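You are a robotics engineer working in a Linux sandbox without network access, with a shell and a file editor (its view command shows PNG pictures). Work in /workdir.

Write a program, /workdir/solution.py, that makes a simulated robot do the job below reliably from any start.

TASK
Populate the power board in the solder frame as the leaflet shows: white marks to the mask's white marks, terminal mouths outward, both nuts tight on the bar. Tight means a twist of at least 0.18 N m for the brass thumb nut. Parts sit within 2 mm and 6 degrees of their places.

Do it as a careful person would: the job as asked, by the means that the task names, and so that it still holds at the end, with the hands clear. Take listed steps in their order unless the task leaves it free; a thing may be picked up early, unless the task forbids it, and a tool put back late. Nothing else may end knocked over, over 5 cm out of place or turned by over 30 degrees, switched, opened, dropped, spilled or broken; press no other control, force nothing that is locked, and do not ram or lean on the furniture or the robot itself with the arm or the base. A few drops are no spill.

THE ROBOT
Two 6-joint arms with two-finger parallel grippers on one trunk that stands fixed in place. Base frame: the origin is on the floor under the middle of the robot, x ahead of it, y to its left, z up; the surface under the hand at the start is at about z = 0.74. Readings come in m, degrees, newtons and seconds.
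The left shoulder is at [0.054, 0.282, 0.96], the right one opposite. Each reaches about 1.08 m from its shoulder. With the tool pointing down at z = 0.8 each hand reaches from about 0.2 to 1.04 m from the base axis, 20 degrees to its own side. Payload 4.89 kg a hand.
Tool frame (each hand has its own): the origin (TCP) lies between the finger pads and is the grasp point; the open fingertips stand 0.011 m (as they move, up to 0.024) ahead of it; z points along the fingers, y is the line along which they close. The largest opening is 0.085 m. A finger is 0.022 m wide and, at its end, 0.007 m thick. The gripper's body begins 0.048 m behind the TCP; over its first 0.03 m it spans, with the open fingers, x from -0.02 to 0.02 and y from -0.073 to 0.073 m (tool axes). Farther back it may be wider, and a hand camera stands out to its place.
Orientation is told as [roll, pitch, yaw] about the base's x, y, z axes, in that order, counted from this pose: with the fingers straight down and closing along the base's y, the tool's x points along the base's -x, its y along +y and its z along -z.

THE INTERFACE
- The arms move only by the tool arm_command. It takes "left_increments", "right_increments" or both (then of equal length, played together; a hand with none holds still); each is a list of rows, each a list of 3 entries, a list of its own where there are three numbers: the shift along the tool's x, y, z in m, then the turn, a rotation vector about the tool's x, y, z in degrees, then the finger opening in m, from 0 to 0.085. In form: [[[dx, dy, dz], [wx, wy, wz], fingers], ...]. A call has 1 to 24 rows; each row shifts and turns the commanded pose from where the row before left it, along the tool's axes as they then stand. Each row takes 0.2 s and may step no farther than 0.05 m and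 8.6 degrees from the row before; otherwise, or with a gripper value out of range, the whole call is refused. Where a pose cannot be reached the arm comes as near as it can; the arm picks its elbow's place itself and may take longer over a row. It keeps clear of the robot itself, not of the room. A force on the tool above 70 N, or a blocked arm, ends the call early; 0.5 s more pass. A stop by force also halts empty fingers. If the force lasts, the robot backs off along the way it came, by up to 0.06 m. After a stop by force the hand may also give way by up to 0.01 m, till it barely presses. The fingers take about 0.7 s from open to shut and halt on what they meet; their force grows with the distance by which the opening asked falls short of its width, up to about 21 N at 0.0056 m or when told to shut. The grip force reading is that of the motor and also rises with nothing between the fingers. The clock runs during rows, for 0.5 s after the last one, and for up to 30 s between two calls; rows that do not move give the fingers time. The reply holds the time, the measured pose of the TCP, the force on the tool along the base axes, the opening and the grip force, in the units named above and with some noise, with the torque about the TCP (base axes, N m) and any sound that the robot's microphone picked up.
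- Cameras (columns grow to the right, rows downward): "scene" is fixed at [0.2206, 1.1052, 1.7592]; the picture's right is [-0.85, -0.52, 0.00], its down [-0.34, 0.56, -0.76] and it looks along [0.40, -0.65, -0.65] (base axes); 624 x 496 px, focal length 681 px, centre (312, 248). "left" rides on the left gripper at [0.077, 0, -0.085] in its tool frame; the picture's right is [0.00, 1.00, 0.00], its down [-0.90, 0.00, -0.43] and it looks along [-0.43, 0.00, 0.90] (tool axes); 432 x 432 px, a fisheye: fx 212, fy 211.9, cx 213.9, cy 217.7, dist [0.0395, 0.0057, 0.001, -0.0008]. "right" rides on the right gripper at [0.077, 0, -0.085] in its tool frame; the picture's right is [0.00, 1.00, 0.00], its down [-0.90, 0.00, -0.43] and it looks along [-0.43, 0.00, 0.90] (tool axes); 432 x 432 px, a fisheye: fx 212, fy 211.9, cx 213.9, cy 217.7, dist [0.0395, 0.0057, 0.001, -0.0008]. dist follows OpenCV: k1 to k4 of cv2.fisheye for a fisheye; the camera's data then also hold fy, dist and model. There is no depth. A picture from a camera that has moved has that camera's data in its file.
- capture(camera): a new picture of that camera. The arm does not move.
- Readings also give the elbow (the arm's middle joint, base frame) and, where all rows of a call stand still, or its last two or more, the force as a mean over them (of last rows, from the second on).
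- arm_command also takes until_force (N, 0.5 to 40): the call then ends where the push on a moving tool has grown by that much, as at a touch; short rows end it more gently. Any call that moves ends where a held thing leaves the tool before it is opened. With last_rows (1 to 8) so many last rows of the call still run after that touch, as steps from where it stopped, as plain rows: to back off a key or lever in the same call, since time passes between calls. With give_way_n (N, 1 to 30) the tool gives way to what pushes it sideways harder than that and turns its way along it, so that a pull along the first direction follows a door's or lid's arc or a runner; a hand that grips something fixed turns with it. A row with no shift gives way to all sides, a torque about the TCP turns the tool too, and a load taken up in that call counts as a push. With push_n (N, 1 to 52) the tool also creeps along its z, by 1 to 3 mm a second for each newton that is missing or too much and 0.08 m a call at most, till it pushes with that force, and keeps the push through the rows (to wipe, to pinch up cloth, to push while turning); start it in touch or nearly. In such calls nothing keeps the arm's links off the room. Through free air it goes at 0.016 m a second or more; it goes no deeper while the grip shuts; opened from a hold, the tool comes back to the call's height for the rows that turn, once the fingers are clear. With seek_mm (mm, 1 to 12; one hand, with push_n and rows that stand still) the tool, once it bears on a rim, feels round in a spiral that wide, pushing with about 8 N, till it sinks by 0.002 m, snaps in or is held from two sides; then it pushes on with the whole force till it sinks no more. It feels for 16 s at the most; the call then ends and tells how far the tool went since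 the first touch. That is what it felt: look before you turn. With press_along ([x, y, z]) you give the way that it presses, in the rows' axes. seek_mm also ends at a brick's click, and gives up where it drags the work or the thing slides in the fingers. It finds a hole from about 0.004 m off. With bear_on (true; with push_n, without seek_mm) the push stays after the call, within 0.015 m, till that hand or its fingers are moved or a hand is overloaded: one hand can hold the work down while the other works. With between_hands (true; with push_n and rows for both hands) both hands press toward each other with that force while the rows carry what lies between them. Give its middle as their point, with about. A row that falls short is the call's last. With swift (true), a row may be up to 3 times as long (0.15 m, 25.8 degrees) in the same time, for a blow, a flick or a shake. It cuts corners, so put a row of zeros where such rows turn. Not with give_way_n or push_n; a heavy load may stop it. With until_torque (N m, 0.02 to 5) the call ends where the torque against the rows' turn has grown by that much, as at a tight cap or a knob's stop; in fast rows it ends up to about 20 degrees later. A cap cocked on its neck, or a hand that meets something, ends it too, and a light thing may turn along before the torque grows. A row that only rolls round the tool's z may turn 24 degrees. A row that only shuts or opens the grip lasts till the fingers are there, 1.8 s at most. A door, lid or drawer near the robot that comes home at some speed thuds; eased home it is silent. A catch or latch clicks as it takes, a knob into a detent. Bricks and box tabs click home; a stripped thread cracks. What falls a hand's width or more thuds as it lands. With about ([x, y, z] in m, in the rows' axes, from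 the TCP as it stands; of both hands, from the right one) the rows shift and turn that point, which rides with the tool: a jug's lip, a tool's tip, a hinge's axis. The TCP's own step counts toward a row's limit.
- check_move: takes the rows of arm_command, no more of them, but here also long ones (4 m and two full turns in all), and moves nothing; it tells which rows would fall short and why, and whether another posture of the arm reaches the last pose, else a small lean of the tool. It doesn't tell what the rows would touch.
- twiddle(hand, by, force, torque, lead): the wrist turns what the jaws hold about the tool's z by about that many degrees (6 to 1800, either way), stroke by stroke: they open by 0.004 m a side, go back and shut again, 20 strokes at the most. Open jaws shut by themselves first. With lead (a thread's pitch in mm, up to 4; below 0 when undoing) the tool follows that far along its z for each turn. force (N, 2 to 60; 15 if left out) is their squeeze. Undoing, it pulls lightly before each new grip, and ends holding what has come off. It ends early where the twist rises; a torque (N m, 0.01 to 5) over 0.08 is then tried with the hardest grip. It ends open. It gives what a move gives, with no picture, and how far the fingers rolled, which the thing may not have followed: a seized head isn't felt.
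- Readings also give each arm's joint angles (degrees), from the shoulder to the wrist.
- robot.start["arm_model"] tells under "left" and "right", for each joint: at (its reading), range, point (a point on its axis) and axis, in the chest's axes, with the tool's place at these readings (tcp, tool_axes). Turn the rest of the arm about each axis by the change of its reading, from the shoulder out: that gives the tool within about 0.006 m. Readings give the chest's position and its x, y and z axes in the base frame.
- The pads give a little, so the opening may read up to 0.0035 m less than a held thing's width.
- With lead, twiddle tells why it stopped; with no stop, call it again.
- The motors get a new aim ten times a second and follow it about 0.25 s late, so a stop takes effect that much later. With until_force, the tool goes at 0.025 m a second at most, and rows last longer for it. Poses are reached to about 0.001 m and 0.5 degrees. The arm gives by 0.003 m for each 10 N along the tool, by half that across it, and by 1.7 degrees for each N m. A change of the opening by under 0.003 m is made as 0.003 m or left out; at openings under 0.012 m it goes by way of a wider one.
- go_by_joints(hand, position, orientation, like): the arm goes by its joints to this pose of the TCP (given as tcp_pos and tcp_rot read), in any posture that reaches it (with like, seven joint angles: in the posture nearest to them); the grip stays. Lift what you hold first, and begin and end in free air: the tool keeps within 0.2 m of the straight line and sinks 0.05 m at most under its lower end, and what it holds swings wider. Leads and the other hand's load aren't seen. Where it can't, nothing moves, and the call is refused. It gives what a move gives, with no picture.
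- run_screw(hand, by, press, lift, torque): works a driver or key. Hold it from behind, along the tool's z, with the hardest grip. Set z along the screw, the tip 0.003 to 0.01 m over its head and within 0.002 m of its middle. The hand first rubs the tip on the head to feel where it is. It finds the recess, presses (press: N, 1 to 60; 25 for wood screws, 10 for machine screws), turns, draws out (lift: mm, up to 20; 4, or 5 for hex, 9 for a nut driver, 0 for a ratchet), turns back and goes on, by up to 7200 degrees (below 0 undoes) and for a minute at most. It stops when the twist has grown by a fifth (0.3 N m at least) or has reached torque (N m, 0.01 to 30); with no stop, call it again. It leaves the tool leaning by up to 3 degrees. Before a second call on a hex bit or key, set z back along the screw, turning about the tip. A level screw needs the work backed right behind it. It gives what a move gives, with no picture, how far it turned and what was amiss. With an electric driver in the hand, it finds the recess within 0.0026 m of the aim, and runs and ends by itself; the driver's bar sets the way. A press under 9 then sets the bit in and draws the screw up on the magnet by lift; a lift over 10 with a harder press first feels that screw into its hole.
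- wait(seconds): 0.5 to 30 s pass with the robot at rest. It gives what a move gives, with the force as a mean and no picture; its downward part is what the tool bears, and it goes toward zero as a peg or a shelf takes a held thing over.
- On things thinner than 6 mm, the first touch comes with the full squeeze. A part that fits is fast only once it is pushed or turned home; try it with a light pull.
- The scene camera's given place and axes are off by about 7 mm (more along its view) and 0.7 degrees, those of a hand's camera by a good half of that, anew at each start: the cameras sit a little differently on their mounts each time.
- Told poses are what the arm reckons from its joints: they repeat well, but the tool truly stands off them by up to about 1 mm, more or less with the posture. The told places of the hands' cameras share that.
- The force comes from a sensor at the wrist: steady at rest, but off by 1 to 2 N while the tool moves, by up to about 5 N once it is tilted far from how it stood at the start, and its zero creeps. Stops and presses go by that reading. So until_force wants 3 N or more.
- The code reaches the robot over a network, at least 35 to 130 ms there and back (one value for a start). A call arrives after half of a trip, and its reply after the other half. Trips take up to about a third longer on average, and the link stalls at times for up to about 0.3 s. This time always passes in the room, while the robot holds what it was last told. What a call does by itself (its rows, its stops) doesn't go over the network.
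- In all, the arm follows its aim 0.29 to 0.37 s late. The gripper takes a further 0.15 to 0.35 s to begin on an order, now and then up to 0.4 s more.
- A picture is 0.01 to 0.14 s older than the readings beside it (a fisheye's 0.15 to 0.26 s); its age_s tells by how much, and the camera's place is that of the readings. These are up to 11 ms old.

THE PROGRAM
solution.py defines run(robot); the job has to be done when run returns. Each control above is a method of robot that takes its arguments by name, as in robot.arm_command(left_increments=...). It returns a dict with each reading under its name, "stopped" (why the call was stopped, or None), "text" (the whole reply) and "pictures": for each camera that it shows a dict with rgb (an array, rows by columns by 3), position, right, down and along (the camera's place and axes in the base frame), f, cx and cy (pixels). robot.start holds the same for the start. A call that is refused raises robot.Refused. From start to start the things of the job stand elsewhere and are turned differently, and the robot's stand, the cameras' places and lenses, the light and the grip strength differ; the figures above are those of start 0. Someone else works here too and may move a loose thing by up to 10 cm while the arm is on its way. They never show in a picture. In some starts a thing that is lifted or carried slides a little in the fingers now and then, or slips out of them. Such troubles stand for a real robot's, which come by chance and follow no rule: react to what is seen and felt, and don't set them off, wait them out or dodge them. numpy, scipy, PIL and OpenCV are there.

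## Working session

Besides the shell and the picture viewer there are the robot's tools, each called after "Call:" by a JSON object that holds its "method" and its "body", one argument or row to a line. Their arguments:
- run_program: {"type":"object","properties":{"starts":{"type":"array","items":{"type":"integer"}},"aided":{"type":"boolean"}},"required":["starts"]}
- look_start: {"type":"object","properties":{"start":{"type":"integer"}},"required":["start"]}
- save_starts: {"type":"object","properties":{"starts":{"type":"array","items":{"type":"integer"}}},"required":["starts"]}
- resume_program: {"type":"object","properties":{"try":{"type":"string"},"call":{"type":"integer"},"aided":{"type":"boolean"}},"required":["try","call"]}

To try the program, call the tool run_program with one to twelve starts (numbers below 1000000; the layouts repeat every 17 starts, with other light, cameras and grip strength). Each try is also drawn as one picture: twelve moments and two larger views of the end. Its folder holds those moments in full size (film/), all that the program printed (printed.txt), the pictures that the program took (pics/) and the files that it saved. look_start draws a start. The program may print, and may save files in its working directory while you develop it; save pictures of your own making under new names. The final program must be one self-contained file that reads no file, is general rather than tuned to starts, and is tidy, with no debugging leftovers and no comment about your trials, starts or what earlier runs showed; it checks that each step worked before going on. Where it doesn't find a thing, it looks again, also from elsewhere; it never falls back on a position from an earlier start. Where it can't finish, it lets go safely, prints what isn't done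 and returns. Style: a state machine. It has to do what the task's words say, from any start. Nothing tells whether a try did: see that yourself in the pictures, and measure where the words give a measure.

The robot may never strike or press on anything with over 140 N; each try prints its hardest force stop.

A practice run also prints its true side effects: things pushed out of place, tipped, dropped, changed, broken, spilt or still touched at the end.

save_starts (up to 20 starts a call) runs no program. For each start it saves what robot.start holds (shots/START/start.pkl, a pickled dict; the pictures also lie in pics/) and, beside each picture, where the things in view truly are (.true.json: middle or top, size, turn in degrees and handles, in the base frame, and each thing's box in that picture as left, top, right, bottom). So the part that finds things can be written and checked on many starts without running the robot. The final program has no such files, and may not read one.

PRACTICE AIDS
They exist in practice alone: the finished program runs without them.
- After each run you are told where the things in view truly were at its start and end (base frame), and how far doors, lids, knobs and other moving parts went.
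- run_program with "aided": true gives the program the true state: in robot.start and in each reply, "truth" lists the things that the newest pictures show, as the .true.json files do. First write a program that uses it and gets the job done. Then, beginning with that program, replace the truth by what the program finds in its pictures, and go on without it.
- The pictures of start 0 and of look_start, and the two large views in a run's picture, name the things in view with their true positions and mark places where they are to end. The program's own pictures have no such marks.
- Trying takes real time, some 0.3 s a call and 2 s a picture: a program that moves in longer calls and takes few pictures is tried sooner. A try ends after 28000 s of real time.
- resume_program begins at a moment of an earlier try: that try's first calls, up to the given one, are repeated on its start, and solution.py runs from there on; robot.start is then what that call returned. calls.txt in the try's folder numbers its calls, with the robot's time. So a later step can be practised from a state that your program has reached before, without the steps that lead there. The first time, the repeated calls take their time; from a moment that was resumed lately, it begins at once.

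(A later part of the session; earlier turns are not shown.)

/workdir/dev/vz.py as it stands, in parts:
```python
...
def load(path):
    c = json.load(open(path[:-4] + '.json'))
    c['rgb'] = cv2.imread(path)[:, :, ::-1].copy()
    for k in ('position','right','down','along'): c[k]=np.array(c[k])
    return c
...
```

```bash
cd /workdir; sed -n 1,290p src/i_*.py
```

```text
# ---------------------------------------------------------------- the job, as a state machine

SNUG, TIGHT = 0.12, 0.2
HOME = 2.3 * MM
MOST_TRIES, MOST_SURVEYS = 14, 8


class Step:
    """One thing to put in: the leaflet's step that it belongs to, its kind and its pose in the frame."""

    def __init__(self, stage, kind, at, height, yaw=0):
        self.stage, self.kind = stage, kind
        self.seat = flat(at[0] * MM, at[1] * MM, height, yaw)
        self.tries = 0

    def goals(self, frame):
        return [frame.T @ self.seat @ turn(Z, yaw) for yaw in self.kind.alike]


def leaflet_steps():
    steps = [Step(2, BOARD, (0, 0), LEDGE * MM), Step(3, MASK, (0, 0), PLATE_TOP * MM)]
    steps += [Step(stage, kind, at, BOARD_TOP * MM - kind.bottom, yaw) for stage, kind, at, yaw in WINDOWS]
    steps += [Step(8, BAR, (0, POSTS[0][1]), SHOULDER * MM)]
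    return steps + [Step(9, NUT, at, BAR_TOP * MM + THREAD - NUT.bottom) for at in POSTS]


def overlap(thing, T, kind, margin):
    """Does a thing, seen from above, reach into the outline of another kind at pose T?"""
    other = Thing(kind, T)
    return any(a.distance(point) < margin for a, b in ((thing, other), (other, thing))
               for point in [b.at, *put(b.T, b.kind.corners[::max(len(b.kind.corners) // 24, 1)])])


class Job:
    """Each state is a method that does one thing, checks it and names the next state."""

    def __init__(self, robot):
        self.world = World()
        self.arms = {side: Arm(robot, side, self.world) for side in SIDES}
        for side, arm in self.arms.items():
            arm.partner = self.arms[other_side(side)]
        self.todo = leaflet_steps()
        self.state, self.surveys, self.setbacks = "calibrate", 0, 0
        self.thing = self.arm = self.grip = self.goal = self.spot = self.station = self.passing = self.release = None
        self.aside, self.passes, self.presses, self.stroke, self.turned = False, 0, 0, None, 0

    def run(self):
        while self.state != "done":
            try:
                self.state = getattr(self, self.state)()
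            except (Setback, self.arms["left"].robot.Refused) as trouble:
                print(f"Setback in state {self.state}: {trouble}")
                self.setbacks += 1
                self.state = ("done" if self.setbacks > 45 else "finish" if self.setbacks > 40
                              else "find_dropped" if isinstance(trouble, Dropped) else "recover")

    @property
    def step(self):
        return self.todo[0]

    def goals(self):
        """The poses that the thing at hand is on its way to."""
        return [self.spot] if self.spot is not None else self.step.goals(self.world.frame)

    def use(self, arm):
        arm.partner.park()
        self.arm = arm
        return arm

    def pictures(self, target, distance, count, sides=SIDES, facing=0 * Z):
        """Views of a point from several sides, by the arm that is better placed for it."""
        offers = [(*choose_gazes(self.world, side, target, distance, count, facing), self.arms[side]) for side in sides]
        tools, _, arm = max(offers, key=lambda offer: offer[1] + 0.5 * (offer[2] is self.arm))
        arm.partner.park()
        arm.opening, views = WIDEST, []
        for T in tools[::-1] if posture(arm.side, arm.T)["roll"] > 0 else tools:
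            arm.travel(T, LOW)
            views.append(arm.look())
        self.arm = self.arm if self.arm and self.arm.held else arm
        return views

    def overview(self, shifted=0.0):
        views = []
        for arm, columns in zip(self.arms.values(), ((0.4, 0.62, 0.18), (-0.26, -0.48, -0.04))):
            self.use(arm).opening = WIDEST
            for x, tilt, row in ((0.73, 0, columns), (1.0, 12, sorted(columns, key=abs))):
                for y in row:
                    arm.travel(within_reach(arm.side, gaze(np.array([x, y + shifted, TABLE]), 0, tilt, 0.27), 0.01))
                    views.append(arm.look())
        return views

    # ---- finding out where things are

    def calibrate(self):
        """Find the frame, and on it how each camera truly sits on its hand."""
        self.surveys += 1
        views = self.overview(0.03 * (self.surveys - 1))
        self.world.map_table(views)
        T, score = match_flat(FRAME, chart(views, PLATE_TOP * MM, FRAME.colour))
        for arm in list(self.arms.values())[::-1]:
            around_frame = self.pictures(T[:3, 3] + 0.15 * (arm.rest[1, 3] - T[1, 3]) * Y, 0.17, 6, [arm.side])
            share, T, mount = fit_mount(T, around_frame)
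            if score < 0.25 or share < 0.58:
                return "calibrate" if self.surveys < 3 else "finish"
            arm.mount, arm.blur = mount, 2
            views += around_frame
            for view in views:
                view.mount(view.arm.mount)
        self.world.things = [Thing(FRAME, orient(FRAME, T, around_frame)[0], FINE)]
        self.world.map_table(views)
        self.take_stock(views)
        return "choose"

    def take_stock(self, views):
        world = self.world
        world.things = [thing for thing in world.things if thing.kind is FRAME or thing.seat is not None]
        for kind in (FOAM, BAR, MASK, BOARD):
            if not world.all(kind):
                world.find_large(kind, views, HEIGHTS if self.step.kind is kind and self.step.tries else (0.0,))
        world.find_parts(views, world.frame.at, 2.0)
        if self.step.kind in PARTS and all(thing.kind is not self.step.kind for thing in world.loose_parts()):
            world.suspect(self.step.kind, views, world.frame.at, 2.0)
        self.station = choose_station(world)

    def survey(self):
        """Look over the whole table again, from other places."""
        self.surveys += 1
        if self.surveys > MOST_SURVEYS:
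            return "finish"
        views = self.overview(0.05 * (self.surveys % 3 - 1))
        views += self.pictures(self.world.frame.at, 0.17, 3)
        self.find_frame_in(views)
        self.take_stock(views)
        return "choose"

    def find_frame_in(self, views):
        world = self.world
        if world.fit_frame(views_of(world.frame.at, views), True):
            return True
        masked = any(mask.seat is not None for mask in world.all(MASK))
        kind = MASK if masked else FRAME
        T, score = match_flat(kind, chart(views, (MASK_TOP if masked else PLATE_TOP) * MM, kind.colour))
        was = world.frame.T
        world.move_frame(min(level(T, 0.0) @ FRAME.turns, key=lambda turned: angle_between(turned, was)))
        if score > 0.15 and world.fit_frame(views_of(world.frame.at, views), True):
            return True
        world.move_frame(was)
        return False

    def find_frame(self):
        """The frame is not where it was: look for it with a free hand."""
        busy = [arm for arm in self.arms.values() if arm.held]
        sides = [busy[0].partner.side] if busy else SIDES
        self.step.tries += 1
        if self.find_frame_in(self.pictures(self.world.frame.at, 0.2, 3, sides)) and self.step.tries < MOST_TRIES:
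            return "carry" if busy else "choose"
        return "set_down" if busy else "survey"

    def choose(self):
        """Choose the thing for the leaflet's next step."""
        self.aside, self.spot = False, None
        if not self.todo or self.step.tries >= MOST_TRIES:
            return "finish"
        self.step.tries += 1
        kind, loose = self.step.kind, [thing for thing in self.world.things if thing.seat is None]
        needed = sum(step.kind is kind for step in self.todo)
        fitting = sorted((thing for thing in loose if thing.kind is kind), key=lambda thing: -thing.merit)[:needed]
        unsure = [thing for thing in loose if thing.kind in PARTS and thing.doubt > FINE
                  and thing.kind.shades[0] == kind.shades[0]]
        if not fitting + unsure:
            return "survey"
        if self.step.tries % 4 == 0:
            fitting = fitting[::-1]
        self.thing = (fitting + sorted(unsure, key=lambda thing: thing.merit))[0]
        return "look"

    def look(self):
        """Close-ups of the thing and of what lies around it."""
        world, thing = self.world, self.thing
        if thing.kind in LARGE:
            views = self.pictures(thing.at, 0.18, 3)
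            if world.fit_loose(thing, views) < 0.5:
                world.find_large(thing.kind, views, HEIGHTS)
                return "choose"
            thing.T, thing.doubt = orient(thing.kind, thing.T, views, 0.2)[0], FINE
            world.renew(views, thing.at, thing.kind.radius + 0.02)
            return "plan"
        views = self.pictures(thing.at, 0.145, 4)
        if (world.in_window(thing) or thing.at[2] > TABLE + BAR_TOP * MM) and world.fit_sunk(thing, views, True):
            return "plan"
        world.things.remove(thing)
        world.renew(views, thing.at, 0.06)
        found = [other for other in world.loose_parts() if other.distance(thing.at) < 0.012 and other.doubt == FINE
                 and other.kind is thing.kind and world.fit_part(other, views)]
        if not found:
            return "choose"
        thing = self.thing = min(found, key=lambda other: other.distance(thing.at))
        for end in (1, -1):
            if thing.sureness < 0.45:
                views += self.pictures(thing.at, 0.13, 2, facing=end * thing.T[:3, 2 - (abs(thing.T[2, 2]) > 0.9)])
                world.fit_part(thing, views[-5:])
                thing.T, thing.sureness = orient(thing.kind, thing.T, world.unhidden(views, thing.at, thing))
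        return "plan" if self.aside or thing.kind is self.step.kind else "choose"

    # ---- moving a thing

    def plan(self):
        """Choose a hand and a grip; first clear away what is in the way, or move the thing to a better place."""
        world, thing = self.world, self.thing
        self.spot, self.passes, self.presses = None, 0, 0
        goals = [] if self.aside else self.goals()
        others = [other for other in world.loose_parts() if other is not thing]
        for nut in world.all(NUT) if goals and thing.kind is NUT else ():
            if apart(nut.T, goals[0]) < THREAD + 3 * MM:
                self.thing = nut
                return "take_nut"
        blockers = [other for other in others if goals and overlap(other, goals[0], thing.kind, 0.004)
                    or thing.kind in LARGE and overlap(other, thing.T, thing.kind, -0.002)]
        station = self.station if thing.kind in PARTS else None
        plan = None
        if not blockers:
            plan = goals and plan_carry(world, thing, grips_for(thing), goals, station)
            if not plan or plan[0] < 0.3:
                self.spot, plan = plan_shift(world, thing, grips_for(thing), goals, station) or (None, plan)
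            if not plan and thing.kind in PARTS:
                shifts = (plan_shift(world, thing, grips, [], None) for grips in last_resorts(thing))
                self.spot, plan = next(filter(None, shifts), (None, None))
        if not plan:
            near = sorted((other for other in others if thing.distance(other.at) < 0.045),
                          key=lambda other: thing.distance(other.at))
            if self.aside or not blockers + near:
                return "choose"
            self.thing, self.aside = (blockers + near)[self.step.tries // 3 % len(blockers or near)], True
            return "look"
        self.use(self.arms[plan[1]])
        self.grip = plan[2]
        return "pick"

    def pick(self):
        """Come over the thing, make sure that it is still there, take it and lift it."""
        arm, thing, width = self.arm, self.thing, self.grip.widths[0]
        relief, goal = Relief(self.world, thing.at, thing), thing.T @ self.grip.tools
        plays = np.array([0.012, 0.009, 0.007, PICK_PLAY]) + 2 * self.grip.rake
        play = next((play for play in plays if relief.room(goal, gripper_points(width, play))[0] > MM), plays[-1])
        arm.opening = float(min(width + play, WIDEST))
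        arm.travel(within_reach(arm.side, goal[0] @ shift(0, 0, -0.04)))
        if not self.world.in_window(thing) and not self.world.confirm(thing, arm.look()):
            return "look_again"
        goal = thing.T @ self.grip.tools[0]
        arm.follow([within_reach(arm.side, goal @ shift(0, 0, -0.028))])
        if arm.feel(goal) > 3 * MM or not arm.shut(thing, width):
            arm.fingers(width + play)
            arm.back_off(0.035)
            return "look_again"
        arm.rise()
        share, _ = arm.fit_grip([arm.look()], marks=self.spot is None)
        return "carry" if share > 0.55 else "inspect"

    def look_again(self):
        self.step.tries += 1
        return "look" if self.step.tries < MOST_TRIES else "finish"

    def carry(self):
        """Decide from how the thing sits in the fingers: put it down with this grip, or pass it to the other hand."""
        arm, goals = self.arm, self.goals()
        held, relief = Grips([inv(arm.grip)], [arm.width], [1.0]), Relief(self.world, goals[0][:3, 3], self.thing)
        value, which = rate_place(arm.side, goals, held, relief, -0.3 * MM if self.spot is None else -3 * MM, 0.0)
        self.passing = None
        if self.thing.kind in PARTS and self.spot is None and self.passes < 3 and value[0] < (-0.9 if self.passes else -0.4):
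            grips = grips_of(self.thing.kind, False)
            pair = best_handover(arm.side, held, np.zeros(1), grips,
                                 rate_place(arm.partner.side, goals, grips, relief)[0], self.station)
            if pair and pair[0] > value[0] + 0.8:
                self.passing = (grips[[pair[2]]], pair[3])
                return "hand_over"
        if value[0] < NO_WAY / 2:
            return "set_down"
        self.goal = inv(self.world.frame.T) @ goals[which[0]]
        return "put_in" if self.spot is None else "put_aside"

    def inspect(self):
        """Hold the thing before the other hand's camera to see how it sits in the fingers."""
        arm, other = self.arm, self.arm.partner
        views = [arm.look()]
        middle = arm.grip[:3, 3]
        for side, roll in ((1, 90), (-1, 90), (1, -90), (-1, -90)) if self.thing.kind in PARTS else ():
            lens = shift(middle) @ axes(Z * side, unit(Y * side - 0.2 * Z)) @ turn(Z, roll) @ shift(0, 0.017, -0.15)
            lens[:3, :3] = Rotation.from_matrix(lens[:3, :3]).as_matrix()
```

```bash
cd /workdir; sed -n 291,600p src/i_*.py
```

```text
            tools = [shift(-middle), shift(-middle) @ lens @ inv(pose(LENS_AXES, LENS))]
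            T = meeting(*(tools if arm.side == "left" else tools[::-1]), self.station)
            if T is not None and grippers_clear((inv(tools[0]) @ tools[1])[None], arm.width, 0.076)[0]:
                arm.travel(T @ tools[0])
                views, other.opening = [arm.look()], WIDEST
                other.travel(T @ tools[1] @ shift(0, 0, -0.08), still=0)
                other.follow([T @ tools[1]], still=2)
                views.append(other.look())
                other.back_off(0.08)
                break
        share, _ = arm.fit_grip(views, wide=True, marks=self.spot is None)
        other.park()
        return "carry" if share > 0.5 else "set_down"

    def hand_over(self):
        """Pass the thing to the other hand, which takes it as it has to go in."""
        giver, taker, thing = self.arm, self.arm.partner, self.thing
        (grip, T), self.passes = self.passing, self.passes + 1
        planned, width = giver.grip, grip.widths[0]
        giver.travel(T @ inv(planned))
        views = [giver.look()]
        taker.opening = float(width + 8 * MM)
        taker.travel(T @ grip.tools[0] @ shift(0, 0, -0.1), still=0)
        taker.follow([T @ grip.tools[0] @ shift(0, 0, -0.04)], still=2)
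        share, offset = giver.fit_grip(views + [taker.look()])
        goal = shift(offset) @ thing.T @ grip.tools[0]
        clear = grippers_clear((inv(giver.T) @ thing.T @ grip.tools[0] @ shift(0, 0, -1.5 * MM))[None], giver.width, width)
        if share < 0.5 or not clear[0] and outline_gap(thing.kind, planned, giver.grip) > 1.5 * MM \
                or angle_between(planned, giver.grip) > 20:
            taker.back_off(0.07)
            taker.park()
            return "inspect" if share < 0.5 else "carry"
        taker.follow([goal @ shift(0, 0, -0.025)])
        short = taker.feel(goal, 3.5)
        thing.T = shift(offset) @ thing.T
        if short > 3 * MM or not taker.shut(thing, width):
            taker.fingers(width + 8 * MM)
            taker.back_off(0.1)
            taker.park()
            return "inspect"
        giver.let_go(8 * MM)
        self.arm = taker
        giver.back_off(0.04)
        share, _ = taker.fit_grip([taker.look(), giver.look()])
        giver.back_off(0.06)
        giver.park()
        return "carry" if share > 0.5 else "inspect"

    def put_in(self):
        """Look at the frame and the grip once more from above the place, then lower the thing and feel it home."""
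        world, arm, thing = self.world, self.arm, self.thing
        was, grip = world.frame.T @ self.goal @ inv(arm.grip), arm.grip
        arm.travel(arm.lifted(was))
        view = arm.look()
        if arm.fit_grip([view])[0] < 0.5 or outline_gap(thing.kind, grip, arm.grip) > 2.5 * MM:
            self.presses += 1
            return "inspect" if self.presses < 5 else "set_down"
        if thing.kind not in (BOARD, MASK) and not world.fit_frame([view]):
            return "find_frame"
        goal = world.frame.T @ self.goal @ inv(arm.grip)
        if apart(goal, was) > 4 * MM or angle_between(goal, was) > 15:
            return "carry"
        arm.follow([arm.lifted(goal, SAFE - 0.006)])
        if self.seat(goal):
            self.release = (arm, inv(world.frame.T) @ arm.T)
            arm.let_go()
            arm.rise()
            if thing.kind is NUT:
                thing.T = world.frame.T @ self.goal
            return "take_nut" if thing.kind is NUT else "check"
        arm.rise()
        self.presses += 1
        return "set_down" if self.presses > 3 else "find_frame" if thing.kind in LARGE else "inspect"

    def seat(self, goal):
        """Lower the held thing until it bears, and feel for the way in if it bears too high."""
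        arm = self.arm

        def height():
            return arm.T[2, 3] - goal[2, 3]

        down = (-arm.T[2, :3]).tolist()
        arm.feel(raised(goal, -1.5 * MM))
        if HOME < height() < 0.016:
            arm.feel(raised(goal, -1.5 * MM), 8.0)
        if HOME < height() < 6 * MM and self.thing.kind.borders:
            axis, start = shift(self.thing.at), arm.aim
            for yaw in (6, 12, -6, -12, 18, -18):
                arm.follow([raised(axis @ turn(Z, yaw) @ inv(axis) @ start, 0.5 * MM)])
                arm.feel(raised(arm.aim, goal[2, 3] - arm.aim[2, 3] - 1.5 * MM))
                if height() < HOME:
                    break
        if HOME < height() < 0.016:
            arm.send([], still=3, push_n=8, seek_mm=3, press_along=down)
        return -6 * MM < height() < HOME

    def check(self):
        """See that the thing sits in its place, right way round."""
        world, thing, kind = self.world, self.thing, self.thing.kind
        marked = (world.frame.T @ self.goal)[:3, :3] @ (-X if kind.borders else -Y if kind is TERMINAL else 0 * Z)
        for close in (True,) if marked.any() else (False, True):
            views = self.pictures(thing.at + 0.004 * Z, 0.135, 3, facing=marked) if close else [self.arm.look()]
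            off = world.misplacement(thing, self.goal, views)
            limit = 20 if kind is NUT else 3.2 if kind.borders and self.presses < 3 else 5.0
            if off and off[0] < 1.8 * MM and off[1] < limit and (close or thing.sureness > 0.3):
                thing.seat, thing.doubt = self.goal, SEATED
                world.move_frame(world.frame.T)
                self.todo.pop(0)
                return "choose"
        self.presses += 1
        if off and kind.borders and off[0] < 1.8 * MM and off[1] < 30 and self.presses < 6:
            return "straighten"
        return "look_again"

    def straighten(self):
        """Take a round part again where it was let go, and turn it in its window until mark meets mark."""
        world, thing = self.world, self.thing
        arm, tool = self.use(self.release[0]), world.frame.T @ self.release[1]
        arm.opening = float(arm.width + 4 * MM)
        arm.travel(arm.lifted(raised(tool, 0.03)))
        arm.feel(tool)
        if arm.shut(thing, arm.width):
            axis, yaw = shift(thing.at), yaw_of(world.frame.T @ self.goal @ inv(thing.T))
            arm.follow([axis @ turn(Z, yaw * k / 4) @ inv(axis) @ arm.aim for k in (1, 2, 3, 4)], still=2)
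        arm.let_go()
        arm.rise()
        return "check"

    def put_aside(self):
        """Put the thing down on a free spot."""
        arm = self.arm
        arm.travel(arm.lifted(self.spot @ inv(arm.grip)))
        arm.fit_grip([arm.look()], marks=False)
        goal = self.spot @ inv(arm.grip)
        arm.follow([arm.lifted(goal, SAFE - 0.006)])
        if all(arm.feel(raised(goal, -2 * MM), force) > 7 * MM for force in (3.0, 5.0)):
            arm.rise()
            self.world.things.append(Thing(self.thing.kind, self.spot))
            raise Setback("the spot is not free")
        self.thing.doubt = ROUGH
        arm.let_go(7 * MM)
        arm.back_off(0.03)
        return "choose" if self.aside else "look_again"

    def set_down(self):
        """With no way to go on with this grip, find a spot and a way to lie at which the thing can be left."""
        arm, thing, kind = self.arm, self.thing, self.thing.kind
        held, best = Grips([inv(arm.grip)], [arm.width], [1.0]), []
        lies = [rest @ half for rest in kind.rests for half in (HALF_TURNS if kind in PARTS else HALF_TURNS[:1])]
        for lie in [rest @ turn(Z, yaw) for rest in lies for yaw in range(0, 180, 15 if kind.round else 180)]:
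            tool = lie @ inv(arm.grip)
            sunk = put(lie, kind.corners)[:, 2].min() - put(tool, np.vstack(gripper_pieces(arm.width)))[:, 2].min()
            best.append((-tool[2, 2] - 60 * max(sunk + MM, 0), lie))
        lie = max(best, key=lambda item: item[0])[1]
        poses, values = resting_spots(self.world, kind, shift(self.station) @ lie, [thing])
        values = values + best_reach(arm.side, poses, held, np.zeros(1))
        spots = poses[np.argsort(-values)[:60]]
        if not len(spots) or values.max() < NO_WAY / 2:
            raise Setback("there is no free spot")
        room = [Relief(self.world, T[:3, 3], thing).room(raised(T, 0.004)[None] @ held.tools,
                                                       gripper_points(arm.width, 0.007))[0] for T in spots[::6]]
        self.spot = spots[::6][np.argmax(np.minimum(room, 0.004))]
        return "put_aside"

    # ---- the nuts

    def take_nut(self):
        """Bring the fingers round the nut on its stud, with the hand that can turn it farthest at a stroke."""
        world, nut = self.world, self.thing
        stroke, arm = max(((plan_stroke(world, side, nut), arm) for side, arm in self.arms.items()),
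                          key=lambda offer: len(offer[0]) + 4 * (offer[1] is self.arm))
        if len(stroke) < 4:
            return "finish"
        self.use(arm).opening = NUT_OPENING
        arm.travel(within_reach(arm.side, raised(stroke[0], 0.03)))
        was = nut.at.copy()
        if not world.confirm(nut, arm.look()):
            return "look_again"
        self.stroke, self.turned = shift((nut.at - was) * [1, 1, 0]) @ stroke, 0
        self.goal = raised(self.step.seat, -THREAD)
        arm.follow([raised(self.stroke[0], 0.015)])
        if arm.feel(self.stroke[0]) > 3 * MM:
            raise Setback("the fingers do not go round the nut")
        return "run_down"

    def turn_nut(self, slowly=False, **options):
        """One stroke: shut, turn along the thread, open and turn back; returns the twist that the wrist felt."""
        arm, nut = self.arm, self.thing
        stroke = self.stroke[:8] if slowly else self.stroke
        left = max(nut.at[2] - TABLE - self.goal[2, 3], 0)
        sinks = np.minimum(np.arange(len(stroke)) / 36 * PITCH, left)
        arm.fingers(0.0)
        if not 0.021 < arm.gap < 0.028:
            arm.fingers(NUT_OPENING)
            raise Setback("the nut is not between the fingers")
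        stopped = arm.spin([raised(T, -sink - min(sink, 0.4 * MM)) for T, sink in zip(stroke, sinks)], slowly, **options)
        loaded = arm.torque_about(nut.at)
        k = int(np.argmin([angle_between(T, arm.T) for T in stroke]))
        nut.T, self.stroke = raised(nut.T, -sinks[k]), raised(self.stroke, -sinks[k])
        self.turned += 10 * max(k, 6)
        arm.fingers(NUT_OPENING)
        felt = options["until_torque"] if stopped else loaded - arm.torque_about(nut.at)
        arm.spin(self.stroke[k::-1])
        return felt

    def run_down(self):
        """Turn the nut on until the twist rises."""
        if self.turned > 11 * 360:
            self.arm.rise()
            return "look_again"
        return "tighten" if self.turn_nut(until_torque=SNUG) >= SNUG else "run_down"

    def tighten(self):
        """Twist until the wrist has felt the torque; then once more without a stop, as a stop turns back a little."""
        if self.turn_nut(True, until_torque=TIGHT) < TIGHT:
            return "run_down"
        self.turn_nut(True)
        self.arm.rise()
        return "check"

    # ---- when something goes wrong, and the end

    def find_dropped(self):
        """Look below the hand for what has slipped out of it."""
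        world, arm, thing = self.world, self.arm, self.thing
        for each in self.arms.values():
            each.held = None
        self.part_hands()
        arm.rise()
        world.things.remove(thing)
        below = np.r_[thing.at[:2], TABLE]
        views = self.pictures(below, 0.22, 3)
        known = list(world.things)
        if thing.kind in LARGE:
            world.find_large(thing.kind, views, HEIGHTS)
            return "choose"
        world.find_parts(views, below, 0.25)
        if all(other in known or other.kind is not thing.kind for other in world.things):
            world.suspect(thing.kind, views, below, 0.25)
        found = [other for other in world.things if other not in known and other.kind is thing.kind]
        self.thing, self.aside = (found + [thing])[0], False
        return "look_again" if found else "survey"

    def part_hands(self):
        left, right = self.arms.values()
        if apart(left.T, right.T) < 0.2:
            for arm in (left, right):
                if not arm.held:
                    arm.fingers(min(arm.gap + 0.008, WIDEST))
                    arm.back_off(0.08)

    def recover(self):
        """After a move that ended early: get clear, and take up the step again."""
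        self.step.tries += 1
        self.part_hands()
        self.arm.rise()
        if self.arm.held:
            return "carry" if self.step.tries < MOST_TRIES else "set_down"
        return "choose" if self.world.things else "calibrate"

    def finish(self):
        if self.arm and self.arm.held and self.setbacks <= 40:
            self.todo[0].tries, self.aside = MOST_TRIES, True
            return "set_down"
        for arm in self.arms.values():
            arm.park()
        for step in self.todo:
            print(f"Not done: step {step.stage}, the {step.kind.name}.")
        return "done"


def run(robot):
    Job(robot).run()
```

```bash
cd /workdir; cat dev/rep.py dev/sum.py dev/lg.sh dev/ed.py dev/vis.py dev/pic.py dev/t18.py
```

```text
# replay a run offline (robot replies as recorded) and show the log: rep.py RUN FROMCALL [TOCALL] [grep]
import sys,re
exec(open('/workdir/dev/harness.py').read()); LOG[0]=io.StringIO(); CFG['CROPS']=True
to=int(sys.argv[3]) if len(sys.argv)>3 else 1e9
rd=sys.argv[1]; n0=int(sys.argv[2])
CFG.pop('STOP',0)
snaps=[(k,s) for k,s,b in stream(f'/workdir/runs/{rd}/snaps.pkl') if n0<=k<to]
calls={k:(name,kw,r) for k,name,kw,r in stream(f'/workdir/runs/{rd}/calls.pkl')}; calls[0]=calls[min(calls)]
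want=sys.argv[5].split(',') if len(sys.argv)>5 else None
for k,s,b in stream(f'/workdir/runs/{rd}/snaps.pkl'):
    if n0<=k<to and (s in want if want else s not in('choose','plan','carry','look_again')):
        j=loads(b,Rec(None,k,calls))
        try: log('   ->',getattr(j,s)())
        except (Stop,Setback) as e: log('STOP',e)
for l in LOG[0].getvalue().split('\n'):
    if re.search(sys.argv[4] if len(sys.argv)>4 else '.',l): _print(l[:170])
if CROPS: save('/workdir/v/a.png',tile(CROPS[:48],8))
# one-line story of a run: kinds in order with unusual states
import sys,re
AB=dict(CALIBRATE='CAL',SURVEY='SURVEY',FIND_FRAME='FINDFRAME',LOOK='l',PICK='p',INSPECT='INSP',HAND_OVER='h',PUT_IN='i',CHECK='c',STRAIGHTEN='STR',PUT_ASIDE='ASIDE',SET_DOWN='SETDOWN',TAKE_NUT='n',TIGHTEN='t',FIND_DROPPED='DROPPED',RECOVER='RECOVER',FINISH='FINISH')
for r in sys.argv[1:]:
    out=[]; last=None
    for l in open(f'/workdir/runs/{r}/log.txt'):
        m=re.match(r'#(\d+) t(\d+) (\w+) (.*)',l)
        if m:
            n,t,s,k=m.groups(); k=k.replace('large capacitor','big').replace(' capacitor','').replace('transformer','trafo').replace('terminal','term').replace(' (aside)','*')
            if s=='CHOOSE': last=None
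            if s in AB:
                if k!=last: out.append(f' |{k}#{n} '); last=k
                out.append(AB[s] if len(AB[s])==1 else f' {AB[s]}#{n} ')
        elif l.startswith(('Setback','STOP','Traceback','Not done')) or 'thud' in l or 'Error' in l: out.append(' <'+l.strip()[:90]+'> ')
        elif 'seat False' in l: out.append('!')
        elif 'shut False' in l or 'confirm False' in l: out.append('?')
    print(r,'t',t,re.sub(' +',' ',''.join(out)),'\n')
#!/bin/bash
# short log: lg.sh RUN [from-call] [to-call]
awk -v a=${2:-0} -v b=${3:-99999} '/^#/{n=substr($1,2)+0} n>=a&&n<=b' /workdir/runs/$1/log.txt | sed -E 's/ row [0-9]+ \((left|right) hand\): / /; s/the force on the tool changed by as much as was asked.*/touch/; s/; the commanded pose.*//; s/large capacitor/big/g; s/ capacitor//g; s/off \[0\. 0\. 0\.\] //; s/ +/ /g; s/\[ /[/g; s/ \]/]/g' | grep -v -E "identify.*None|until_force.*touch|CARRY|CHOOSE|LOOK_AGAIN|PLAN " | cut -c1-140
def sub(f,a,b,n=1):
    f='/workdir/src/'+[x for x in __import__('os').listdir('/workdir/src') if x.startswith(f+'_')][0]
    s=open(f).read(); assert s.count(a)>=1,(f,a); assert n==0 or s.count(a)==n,(f,a,s.count(a)); open(f,'w').write(s.replace(a,b))
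# loose replay of vision states: vis.py 'states' 'kinds regex' RUN...   (motion is taken from the record)
import sys,re
exec(open('/workdir/dev/harness.py').read()); LOG[0]=io.StringIO(); CFG.pop('STOP',0); CFG['CROPS']=True
NAMES={'transformer':TRANSFORMER,'large':BIG,'choke':CHOKE,'film':FILM,'purple':PURPLE,'relay':RELAY,'terminal':TERMINAL,'nut':NUT}
def truth(S):
    TR={}
    for f in glob.glob(f'/workdir/shots/{S%17}/pics/*.true.json'):
        for t in json.load(open(f))['things']:
            for n,k in NAMES.items():
                if n in t['name']: TR[tuple(t['centre'])]=(k,np.array(t['centre']),t['tilt'])
    return list(TR.values())
_look=Arm.look
def look(a):
    rob=a.robot; arms={a.side:a,a.partner.side:a.partner}
    while True:
        if rob.n+1 not in rob.replay or rob.n+1>END[0]: raise Stop('end')
        name,kw,r=rob.replay[rob.n+1]
        if name=='capture': return _look(arms[kw['camera']])
        rob.n+=1
        for s in arms:
            if s+'_increments' in kw: arms[s].note(r); arms[s].aim=arms[s].T
END=[0]
def loose():
    Arm.look=look; Arm.travel=lambda *a,**k:None; Arm.park=lambda a:None
    global choose_gazes
    def pictures(j,target,distance,count,sides=SIDES,facing=None):
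        vs=[j.arms['left'].look() for _ in range(count)]; return vs
    Job.pictures=pictures
def snaps(rd):
    calls={k:(name,kw,r) for k,name,kw,r in stream(f'/workdir/runs/{rd}/calls.pkl')}; calls[0]=calls[min(calls)]
    S=list(stream(f'/workdir/runs/{rd}/snaps.pkl'))
    for i,(k,s,b) in enumerate(S):
        END[0]=S[i+1][0] if i+1<len(S) else 1e9
        yield k,s,(lambda: loads(b,Rec(None,k,calls)))
def middle(t): return put(t.T,[0,0,(t.kind.corners[:,2].min()+t.kind.top)/2])
if __name__=='__main__':
  loose(); RES=[]
  hook(World,'identify',lambda w,a,r,pre: RES.append((a,r)))
  for rd in sys.argv[3:]:
    TR=truth(int(rd.split('start')[1]))
    for k,s,get in snaps(rd):
        if s not in sys.argv[1].split(','): continue
        j=get(); RES.clear(); n0=len(CROPS)
        if s=='look' and not re.search(sys.argv[2],j.thing.kind.name): continue
        try: nxt=getattr(j,s)()
        except (Stop,Setback) as e: nxt=str(e)
        out=[]
        for a,r in RES:
            near=min(TR,key=lambda t:np.linalg.norm((t[1]-a[1])[:2])); d=np.linalg.norm((near[1]-a[1])[:2])
            if r is None:
                if d<.02: out.append(f'MISS-{near[0].name[:5]}')
                continue
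            e=(middle(r)-near[1])*1000
            bad=near[0] is not r.kind or np.linalg.norm(e)>3
            if s=='look' or bad: out.append('%s%s m%.2f s%.1f%s'%(r.kind.name[:5],'' if a[3]==FINE else '~',r.merit,min(r.sureness,2),(' new' if d>.03 else ' WRONG-'+near[0].name[:5] if near[0] is not r.kind else ' ERR%s'%e.round()) if bad else ''))
        if s!='look': out.append('missing '+','.join(t[0].name[:5] for t in TR if all(np.linalg.norm((t[1]-x.at)[:2])>.015 for x in j.world.things if x.kind in PARTS))+' n=%d'%len(j.world.loose_parts()))
        _print(rd[2:].replace('start',''),k,s,'->',nxt,'|',' | '.join(out))
  if CROPS: save('/workdir/v/a.png',tile(CROPS[:48],8))
# raw pictures of a run: pic.py RUN call call ...
import sys
exec(open('/workdir/dev/harness.py').read())
rd=sys.argv[1]; want=[int(a) for a in sys.argv[2:]]; ims=[]
caps=[(k,kw,r) for k,name,kw,r in stream(f'/workdir/runs/{rd}/calls.pkl') if name=='capture']
for w in want:
    k,kw,r=next(c for c in caps if c[0]>=w); im=cv2.imdecode(r['pictures'][kw['camera']]['rgb'],1).copy(); cv2.putText(im,str(k),(3,14),0,.5,(255,255,0),1); ims.append(im)
save('/workdir/v/a.png',tile(ims,3))
import pickle,sys,numpy as np
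np.set_printoptions(precision=2,suppress=True,linewidth=170)
def stream(p):
    f=open(p,'rb')
    while True:
        try: yield pickle.load(f)
        except EOFError: return
rd,a,b=sys.argv[1],int(sys.argv[2]),int(sys.argv[3])
for k,name,kw,r in stream(f'runs/{rd}/calls.pkl'):
    if a<=k<=b:
        for s in ('left','right'):
            if s+'_increments' in kw:
                print(k,len(kw[s+'_increments']),'g%.0f'%(1000*kw[s+'_increments'][-1][2]),np.array(r[s+'_tcp_pos'])*1000,np.array(r[s+'_tcp_rot']),'F',np.array(r[s+'_contact_force']),'M',np.array(r[s+'_wrist_torque']),'%.1f'%(1000*r[s+'_finger_gap']),'S'*bool(r['stopped']))
```

```bash
cd /workdir; cp -r src /tmp/src_ctx7; time python3 dev/rep.py 021_start0 0 9999 'sits|->|STOP|Error' check 2>&1 | paste - - | cut -c1-150 | tail -22;  time python3 dev/rep.py 021_start1 0 9999 'sits|->|STOP|Error' check 2>&1 | tr '\n' ' ' | sed 's/-> [a-z_]*/&\n/g; s/STOP[^s]*/&\n/g' | sed 's/  */ /g' | cut -c1-200
```

```text
    sits 1 0.8mm 0.5deg [-0.5 -0.1 -0.2] [ 0.7 -0.4  0.2] s9.00	   -> choose
    sits 1 0.6mm 0.1deg [ 0. -0. -0.] [ 0.3 -0.5  1. ] s9.00	   -> choose
    sits 1 0.2mm 1.4deg [-1.3  0.6  0. ] [ 0.2 -0.  -0.8] s9.00	   -> choose
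    sits 3 0.9mm 3.6deg [ 1.1 -0.8 -3.3] [ 0.9 -0.3 -0.2] s0.32	   -> straighten
    sits 3 0.7mm 1.4deg [ 0.6 -1.3 -0. ] [0.6 0.2 0.2] s0.35	   -> choose
    sits 3 0.4mm 3.1deg [ 0.2 -0.7 -3. ] [ 0.4  0.2 -0. ] s0.42	   -> choose
    sits 1 0.3mm 0.6deg [-0.2  0.4  0.4] [ 0.3 -0.   1.1] s0.26	    sits 3 0.7mm 0.5deg [-0.2  0.1 -0.5] [0.2 0.7 0.3] s1.15
   -> choose	    sits 1 None [0. 0. 0.] [0. 0. 0.] s1.41
    sits 3 0.6mm 1.2deg [ 0.4 -1.2 -0. ] [ 0.6  0.  -0.4] s0.74	   -> choose
    sits 1 0.5mm 1.0deg [ 0.7  0.4 -0.6] [ 0.3 -0.4 -0.9] s0.73	   -> choose
    sits 3 0.5mm 1.1deg [ 0.  -0.2 -1.1] [ 0.5 -0.3  0.7] s0.63	   -> choose
    sits 3 0.2mm 0.4deg [ 0.2  0.3 -0. ] [ 0.   0.2 -0.4] s0.59	   -> choose
    sits 3 0.2mm 1.5deg [-0.2 -0.9 -1.2] [ 0.1 -0.1 -0.2] s0.44	   -> choose
    sits 3 0.6mm 1.1deg [ 0.6  0.1 -1. ] [ 0.1 -0.6 -0.1] s0.34	   -> choose
    sits 1 0.2mm 0.5deg [ 0.4  0.2 -0.2] [ 0.1 -0.1 -1.3] s0.44	   -> choose
    sits 1 0.9mm 0.9deg [-0.1 -0.   0.9] [-0.5  0.   1.9] s0.81	   -> choose
    sits 1 2.2mm 0.7deg [ 0.7 -0.   0.1] [ 0.5 -1.1  1.6] s9.00	    sits 3 1.7mm 0.2deg [ 0.1 -0.2 -0.1] [-0.3  1.6  0.1] s9.00
   -> choose	
 sits 1 0.8mm 0.5deg [ 0. 0.2 -0.5] [ 0.8 0.1 -0.3] s9.00 -> choose
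 sits 1 0.9mm 0.7deg [ 0.1 -0.7 -0. ] [ 0.4 -0.5 1.1] s9.00 -> choose
 sits 1 None [0. 0. 0.] [0. 0. 0.] s9.00 sits 3 0.4mm 2.3deg [-2. 0.9 0.8] [-0.4 -0.2 0.2] s9.00 -> choose
 sits 3 0.2mm 4.9deg [-0.6 -2.8 4. ] [-0. -0.2 0.1] s0.23 -> straighten
 sits 3 0.2mm 1.5deg [-0.8 -1.3 0.2] [ 0.1 -0.1 0.2] s0.33 -> choose
 sits 3 0.2mm 2.2deg [0.5 0. 2.1] [ 0.2 -0.1 0.1] s0.40 -> choose
 sits 1 0.6mm 2.6deg [-0.1 0.2 2.6] [-0.5 0.1 -1.7] s0.22 sits 3 0.3mm 0.8deg [ 0.2 -0.8 -0. ] [-0.2 0.2 -0.8] s0.96 -> choose
 sits 1 0.1mm 0.3deg [-0. 0.3 0. ] [ 0.1 -0. -1. ] s0.34 -> choose
 sits 1 0.3mm 1.2deg [-1.1 0.4 0. ] [ 0.3 -0. -1.5] s0.71 -> choose
 sits 3 0.1mm 1.0deg [ 0.1 -0.1 -1. ] [0. 0.1 0.1] s0.52 -> choose
 sits 3 0.3mm 2.2deg [ 0.1 -1.1 -2. ] [ 0.1 -0.3 1.2] s0.86 -> choose
 sits 3 0.3mm 0.4deg [-0.1 0.3 0.3] [-0.2 0.2 0.1] s0.35 -> choose
 sits 3 0.3mm 1.3deg [ 0.1 -1.1 -0.6] [-0.1 0.2 0.1] s0.53 -> choose
 sits 1 0.5mm 1.8deg [ 0.3 -0.2 1.8] [-0.5 0.1 -1. ] s0.76 -> choose
 sits 1 0.5mm 1.2deg [1.2 0.2 0.3] [ 0. -0.5 -0.9] s0.44 -> choose
 sits 1 2.4mm 1.0deg [ 1. 0.1 -0.1] [ 0.5 -1.3 1. ] s9.00 sits 3 0.9mm 0.2deg [-0.1 -0.1 -0.1] [-0.1 0.9 -0.3] s9.00 -> choose
 sits 1 2.1mm 0.8deg [0.8 0.1 0. ] [ 0.4 -1.3 1.2] s9.00 sits 3 0.5mm 0.2deg [-0.1 -0.1 -0. ] [-0.2 0.4 -0.4] s9.00 -> choose
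 sits 1 2.3mm 0.8deg [ 0.8 0.1 -0.1] [ 0.1 -1.2 1.3] s9.00 sits 3 0.7mm 0.1deg [-0.1 -0. -0. ] [-0.7 0.1 -0.2] s9.00 -> choose
 sits 1 0.3mm 0.5deg [-0.5 0.1 -0.1] [-0.1 -0.2 -1. ] s0.72 -> choose
 sits 1 0.5mm 0.5deg [-0.3 0.4 0. ] [-0.3 -0.4 -2.6] s0.98 -> choose
 
real	0m11.626s
user	0m11.847s
sys	0m2.113s

real	0m14.048s
user	0m14.421s
sys	0m2.304s
```

```bash
cd /workdir; for r in 021_start2 021_start4 021_start5 021_start6; do python3 dev/rep.py $r 0 9999 'sits|->|STOP|Error' check 2>&1 | tr '\n' ' ' | sed 's/-> [a-z_]*/&\n/g; s/STOP[^s]*/&\n/g' | sed 's/  */ /g' | cut -c1-200 | grep -v -E '^ sits [13] 0\.[0-9]mm [0-2]\.[0-9]deg[^s]*s[0-9.]* -> choose'; done; python3 dev/sum.py 021_start{0,1,2,4,5,6}
```

```text
 sits 1 1.9mm 0.7deg [-0.5 0.2 0.5] [ 0. -1.9 -1.8] s9.00 sits 3 0.6mm 0.4deg [ 0.1 0.2 -0.3] [ 0.5 -0.4 0.9] s9.00 -> choose
 sits 1 1.3mm 0.4deg [-0.3 -0. -0. ] [ 0. -0.3 1.5] s9.00 -> choose
 sits 1 None [0. 0. 0.] [0. 0. 0.] s9.00 sits 3 0.1mm 1.1deg [-0.2 1. 0.5] [ 0. -0. -0.7] s9.00 -> choose
 
 sits 1 1.0mm 0.3deg [ 0.2 0.2 -0.1] [ 1. -0.4 -0.5] s9.00 -> choose
 sits 1 2.0mm 0.6deg [-0.3 -0.6 -0.1] [ 0.4 -0.2 1.7] s9.00 STOP diverged at 97 
sits 1 0.4mm 1.5deg [-0. 1.3 0.7] [ 0.4 -0. 0.4] s9.00 -> choose
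 sits 3 0.4mm 5.1deg [ 1. -1. -4.9] [-0.4 -0.1 0.6] s0.35 -> straighten
 sits 1 1.8mm 0.3deg [-0. -0.1 0.3] [-0.1 0. 2.8] s0.18 sits 3 0.6mm 1.8deg [-1. -1.2 -0.9] [-0.2 0.6 -0.1] s1.17 -> choose
 sits 1 0.3mm 0.5deg [-0.3 -0.5 0.1] [-0.3 0.1 -1.5] s0.19 sits 3 0.4mm 1.5deg [ 0.2 -1. -1.1] [-0.2 0.3 -0.9] s0.69 -> choose
 
 sits 1 1.5mm 0.7deg [-0.2 -0.7 -0.1] [ 0.2 -0.3 1.5] s9.00 -> choose
 sits 3 0.5mm 6.5deg [-0.8 -2. -6.1] [-0.5 0. 0.7] s0.46 -> straighten
 sits 1 0.1mm 179.6deg [ -26.2 -177.7 0.1] [-0.1 -0. 0.5] s0.21 sits 3 0.1mm 0.8deg [ 0.2 0.6 -0.5] [-0.1 0.1 0.1] s0.77 -> choose
 sits 3 0.6mm 5.2deg [ 0.2 0.1 -5.2] [-0.4 -0.4 0.2] s0.52 -> straighten
 sits 1 0.0mm 0.6deg [-0.3 0. -0.5] [ 0. -0. -0.4] s0.21 sits 3 0.4mm 0.4deg [ 0.1 -0.2 -0.4] [-0.3 -0.2 0. ] s0.99 -> choose
 sits 1 1.1mm 0.6deg [ 0.5 -0.1 0.2] [ 0.3 -0.9 0.8] s9.00 -> choose
 
 sits 1 1.5mm 0.7deg [-0.4 0.5 -0.3] [ 0.7 -1.3 -1.8] s9.00 -> choose
 sits 1 1.2mm 0.6deg [-0.2 -0.5 -0.2] [ 0.1 -0.4 1.1] s9.00 -> choose
 sits 3 0.9mm 4.3deg [-1.3 1.1 -4. ] [0.8 0.4 1. ] s0.35 -> straighten
 sits 1 0.1mm 0.4deg [-0.1 0.1 0.3] [0.1 0. 0.9] s0.22 sits 3 0.5mm 0.6deg [-0.1 0.6 -0.2] [ 0.4 -0.3 -0.1] s1.54 -> choose
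 sits 1 0.2mm 0.8deg [ 0. -0.4 0.7] [-0.2 -0. 0.6] s0.08 sits 3 0.3mm 0.8deg [ 0.7 0.3 -0.3] [-0.2 -0.2 -0.5] s0.83 -> choose
 sits 3 0.4mm 9.0deg [ 0. -0.5 -9. ] [-0.1 0.4 0.5] s0.51 -> straighten
 sits 3 0.2mm 3.0deg [ 0.3 0.9 -2.9] [ 0.1 -0.1 0.9] s0.46 -> choose
 sits 3 0.2mm 179.6deg [-33.2 122.6 127. ] [-0.1 0.2 0.4] s0.20 -> look_again
 
021_start0 t 1905  |board#0 CAL#0 |board#52 lpic |mask#73 l |big*#80 lp ASIDE#95 |mask#101 lpic |choke#124 lpic |big#147 lphic STR#189 c |big#201 lp ASIDE#216 lph SETDOWN#252 ASIDE#252 lph SETDOWN#289 ASIDE#289 lphic |film#339 lphic |film#383 lphic |trafo#427 lpic |purple#451 lp ASIDE#474 lphic |purple#524 lphic |term#565 lphic |term#609 lphic |relay#652 lpic |relay#675 lpic |bar#707 lpiclp?lpi! FINDFRAME#768 <Setback in state find_frame: the bar slipped out> DROPPED#769 |bar#776 l |bar#782 SURVEY#782 |bar#814 SURVEY#814 |bar#846 l |bar#852 l <STOP stop rule>  

021_start1 t 1840  |board#0 CAL#0 |board#51 lpic |mask#72 lpic |choke#96 lpic |big#125 lphic STR#174 c |choke#186 l |relay#194 l |big#202 lphic |film#249 lphic |film#292 lphic |trafo#330 lpic |purple#354 lphic |purple#402 lphic |term#443 lphic |term#486 lphic |relay#528 lp ASIDE#544 lphic |relay#587 lpic |bar#610 lpiclpiclpic |nut#689 lpintc |nut#758 lpintc |nut#836 FINISH#836  

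021_start2 t 535  |board#0 CAL#0 |board#51 lpic |mask#79 lpic |choke#101 lpiclp?lp?l |big#159 l |big#167 l |relay#175 l |relay#184 SURVEY#184 |big#217 l <STOP stop rule>  

021_start4 t 1704  |board#0 CAL#0 |board#51 lpic |mask#72 lpic |choke#95 lpic |big#120 lp ASIDE#141 <Setback in state put_aside: the large capacitor slipped out> DROPPED#142 |big#149 lphic |relay#199 l |relay#207 l |relay#215 l |relay#225 SURVEY#225 |big#258 lp ASIDE#277 lphic STR#326 c |film#338 lp ASIDE#354 lphic |film#403 lphic |trafo#447 lp ASIDE#462 lpic |purple#491 l |purple#504 l |purple#521 l |purple#540 lphic |purple#587 l |purple#606 l |purple#625 l |purple#643 l |purple#661 l |purple#679 l |purple#698 l |purple#711 l |purple#727 l <STOP stop rule>  

021_start5 t 1792  |board#0 CAL#0 |board#51 lpic |mask#72 lpic |choke#94 lp ASIDE#110 lpic |big#140 lpic STR#182 c |big#194 lphic |film#236 lp ASIDE#252 lp?l |film#277 lphic |film#319 lphic |trafo#357 lpic |purple#380 lphic |purple#423 lphic STR#465 c |term#477 lphic |term#520 lphic |relay#562 lpic |relay#592 lpic |bar#616 lpic |nut#638 l |nut#646 lpinttc |nut#724 l |nut#732 l |nut#740 l |nut#748 lpinttttc |nut#840 FINISH#840  

021_start6 t 2871  |board#0 CAL#0 |board#51 lpic |mask#77 lp ASIDE#91 l |mask#104 lpic |choke#124 lpic |big#147 lphic STR#194 c |big#208 lphic |film#251 lp ASIDE#266 lphic |film#317 lphic |trafo#360 l |trafo#368 lp SETDOWN#392 ASIDE#392 lpic |purple#425 lphic STR#477 c |purple#489 lphic |term#536 lphiclpic |term#610 lphic |relay#654 lpic |relay#678 lphic |bar#716 lpic |nut#737 lpinttttttc |nut#936 lpinttcl |nut#1037 SURVEY#1037 |nut#1069 SURVEY#1069 |nut#1102 SURVEY#1102 |nut#1134 SURVEY#1134 |nut#1166 SURVEY#1166 |nut#1198 SURVEY#1198 |nut#1230 SURVEY#1230 <STOP stop rule>  
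```

```bash
cd /workdir; ls runs/021_start5 runs/021_start5/pics | head -30; sed -n 1,6p runs/021_start5/calls.txt | cut -c1-400; du -sh runs; df -h . | tail -1; python3 - <<'E'
import pickle
f=open('/workdir/runs/022_start0/calls.pkl','rb') if __import__('os').path.exists('/workdir/runs/022_start0/calls.pkl') else None
print(f)
import json,glob
t=json.load(open(glob.glob('/workdir/shots/0/pics/*left.true.json')[0]))
print(t.keys()); print(t['things'][:3]); print([x['name'] for x in t['things']])
E
```

```text
runs/021_start5:
calls.pkl
calls.txt
crops.pkl
film
film.png
log.txt
pics
printed.txt
snaps.pkl
solution.py

runs/021_start5/pics:
000_left.json
000_left.png
000_right.json
000_right.png
000_scene.json
000_scene.png
003_left.json
003_left.png
006_left.json
006_left.png
008_left.json
008_left.png
011_left.json
011_left.png
013_left.json
013_left.png
015_left.json
1 2.1 s arm_command
2 4.3 s arm_command
3 4.4 s capture
4 6.7 s arm_command
5 6.8 s capture
6 10.3 s arm_command
1.8G	runs
/dev/vda        252G  3.5G   78G   5% /
None
dict_keys(['time_s', 'things'])
[{'name': 'solder frame', 'centre': [0.895, 0.1, 0.769], 'size': [0.284, 0.168, 0.059], 'yaw': -90.0, 'tilt': 0, 'foot_top_z': [0.74, 0.799], 'box': [91, 270, 206, 325]}, {'name': 'blue transformer', 'centre': [0.774, 0.28, 0.756], 'size': [0.033, 0.028, 0.032], 'yaw': 3.0, 'tilt': 0, 'foot_top_z': [0.74, 0.771], 'box': [214, 260, 229, 279]}, {'name': 'large black capacitor', 'centre': [1.028, 0.22, 0.753], 'size': [0.025, 0.025, 0.04], 'yaw': -20.0, 'tilt': 90, 'foot_top_z': [0.737, 0.768], 'box': [191, 328, 206, 338]}]
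['solder frame', 'blue transformer', 'large black capacitor', 'large black capacitor', 'upright copper choke', 'red film capacitor', 'red film capacitor', 'purple capacitor', 'purple capacitor', 'black relay', 'black relay', 'grey terminal block', 'grey terminal block', 'bare power board', 'brown placement mask', 'blue hold-down bar']
```

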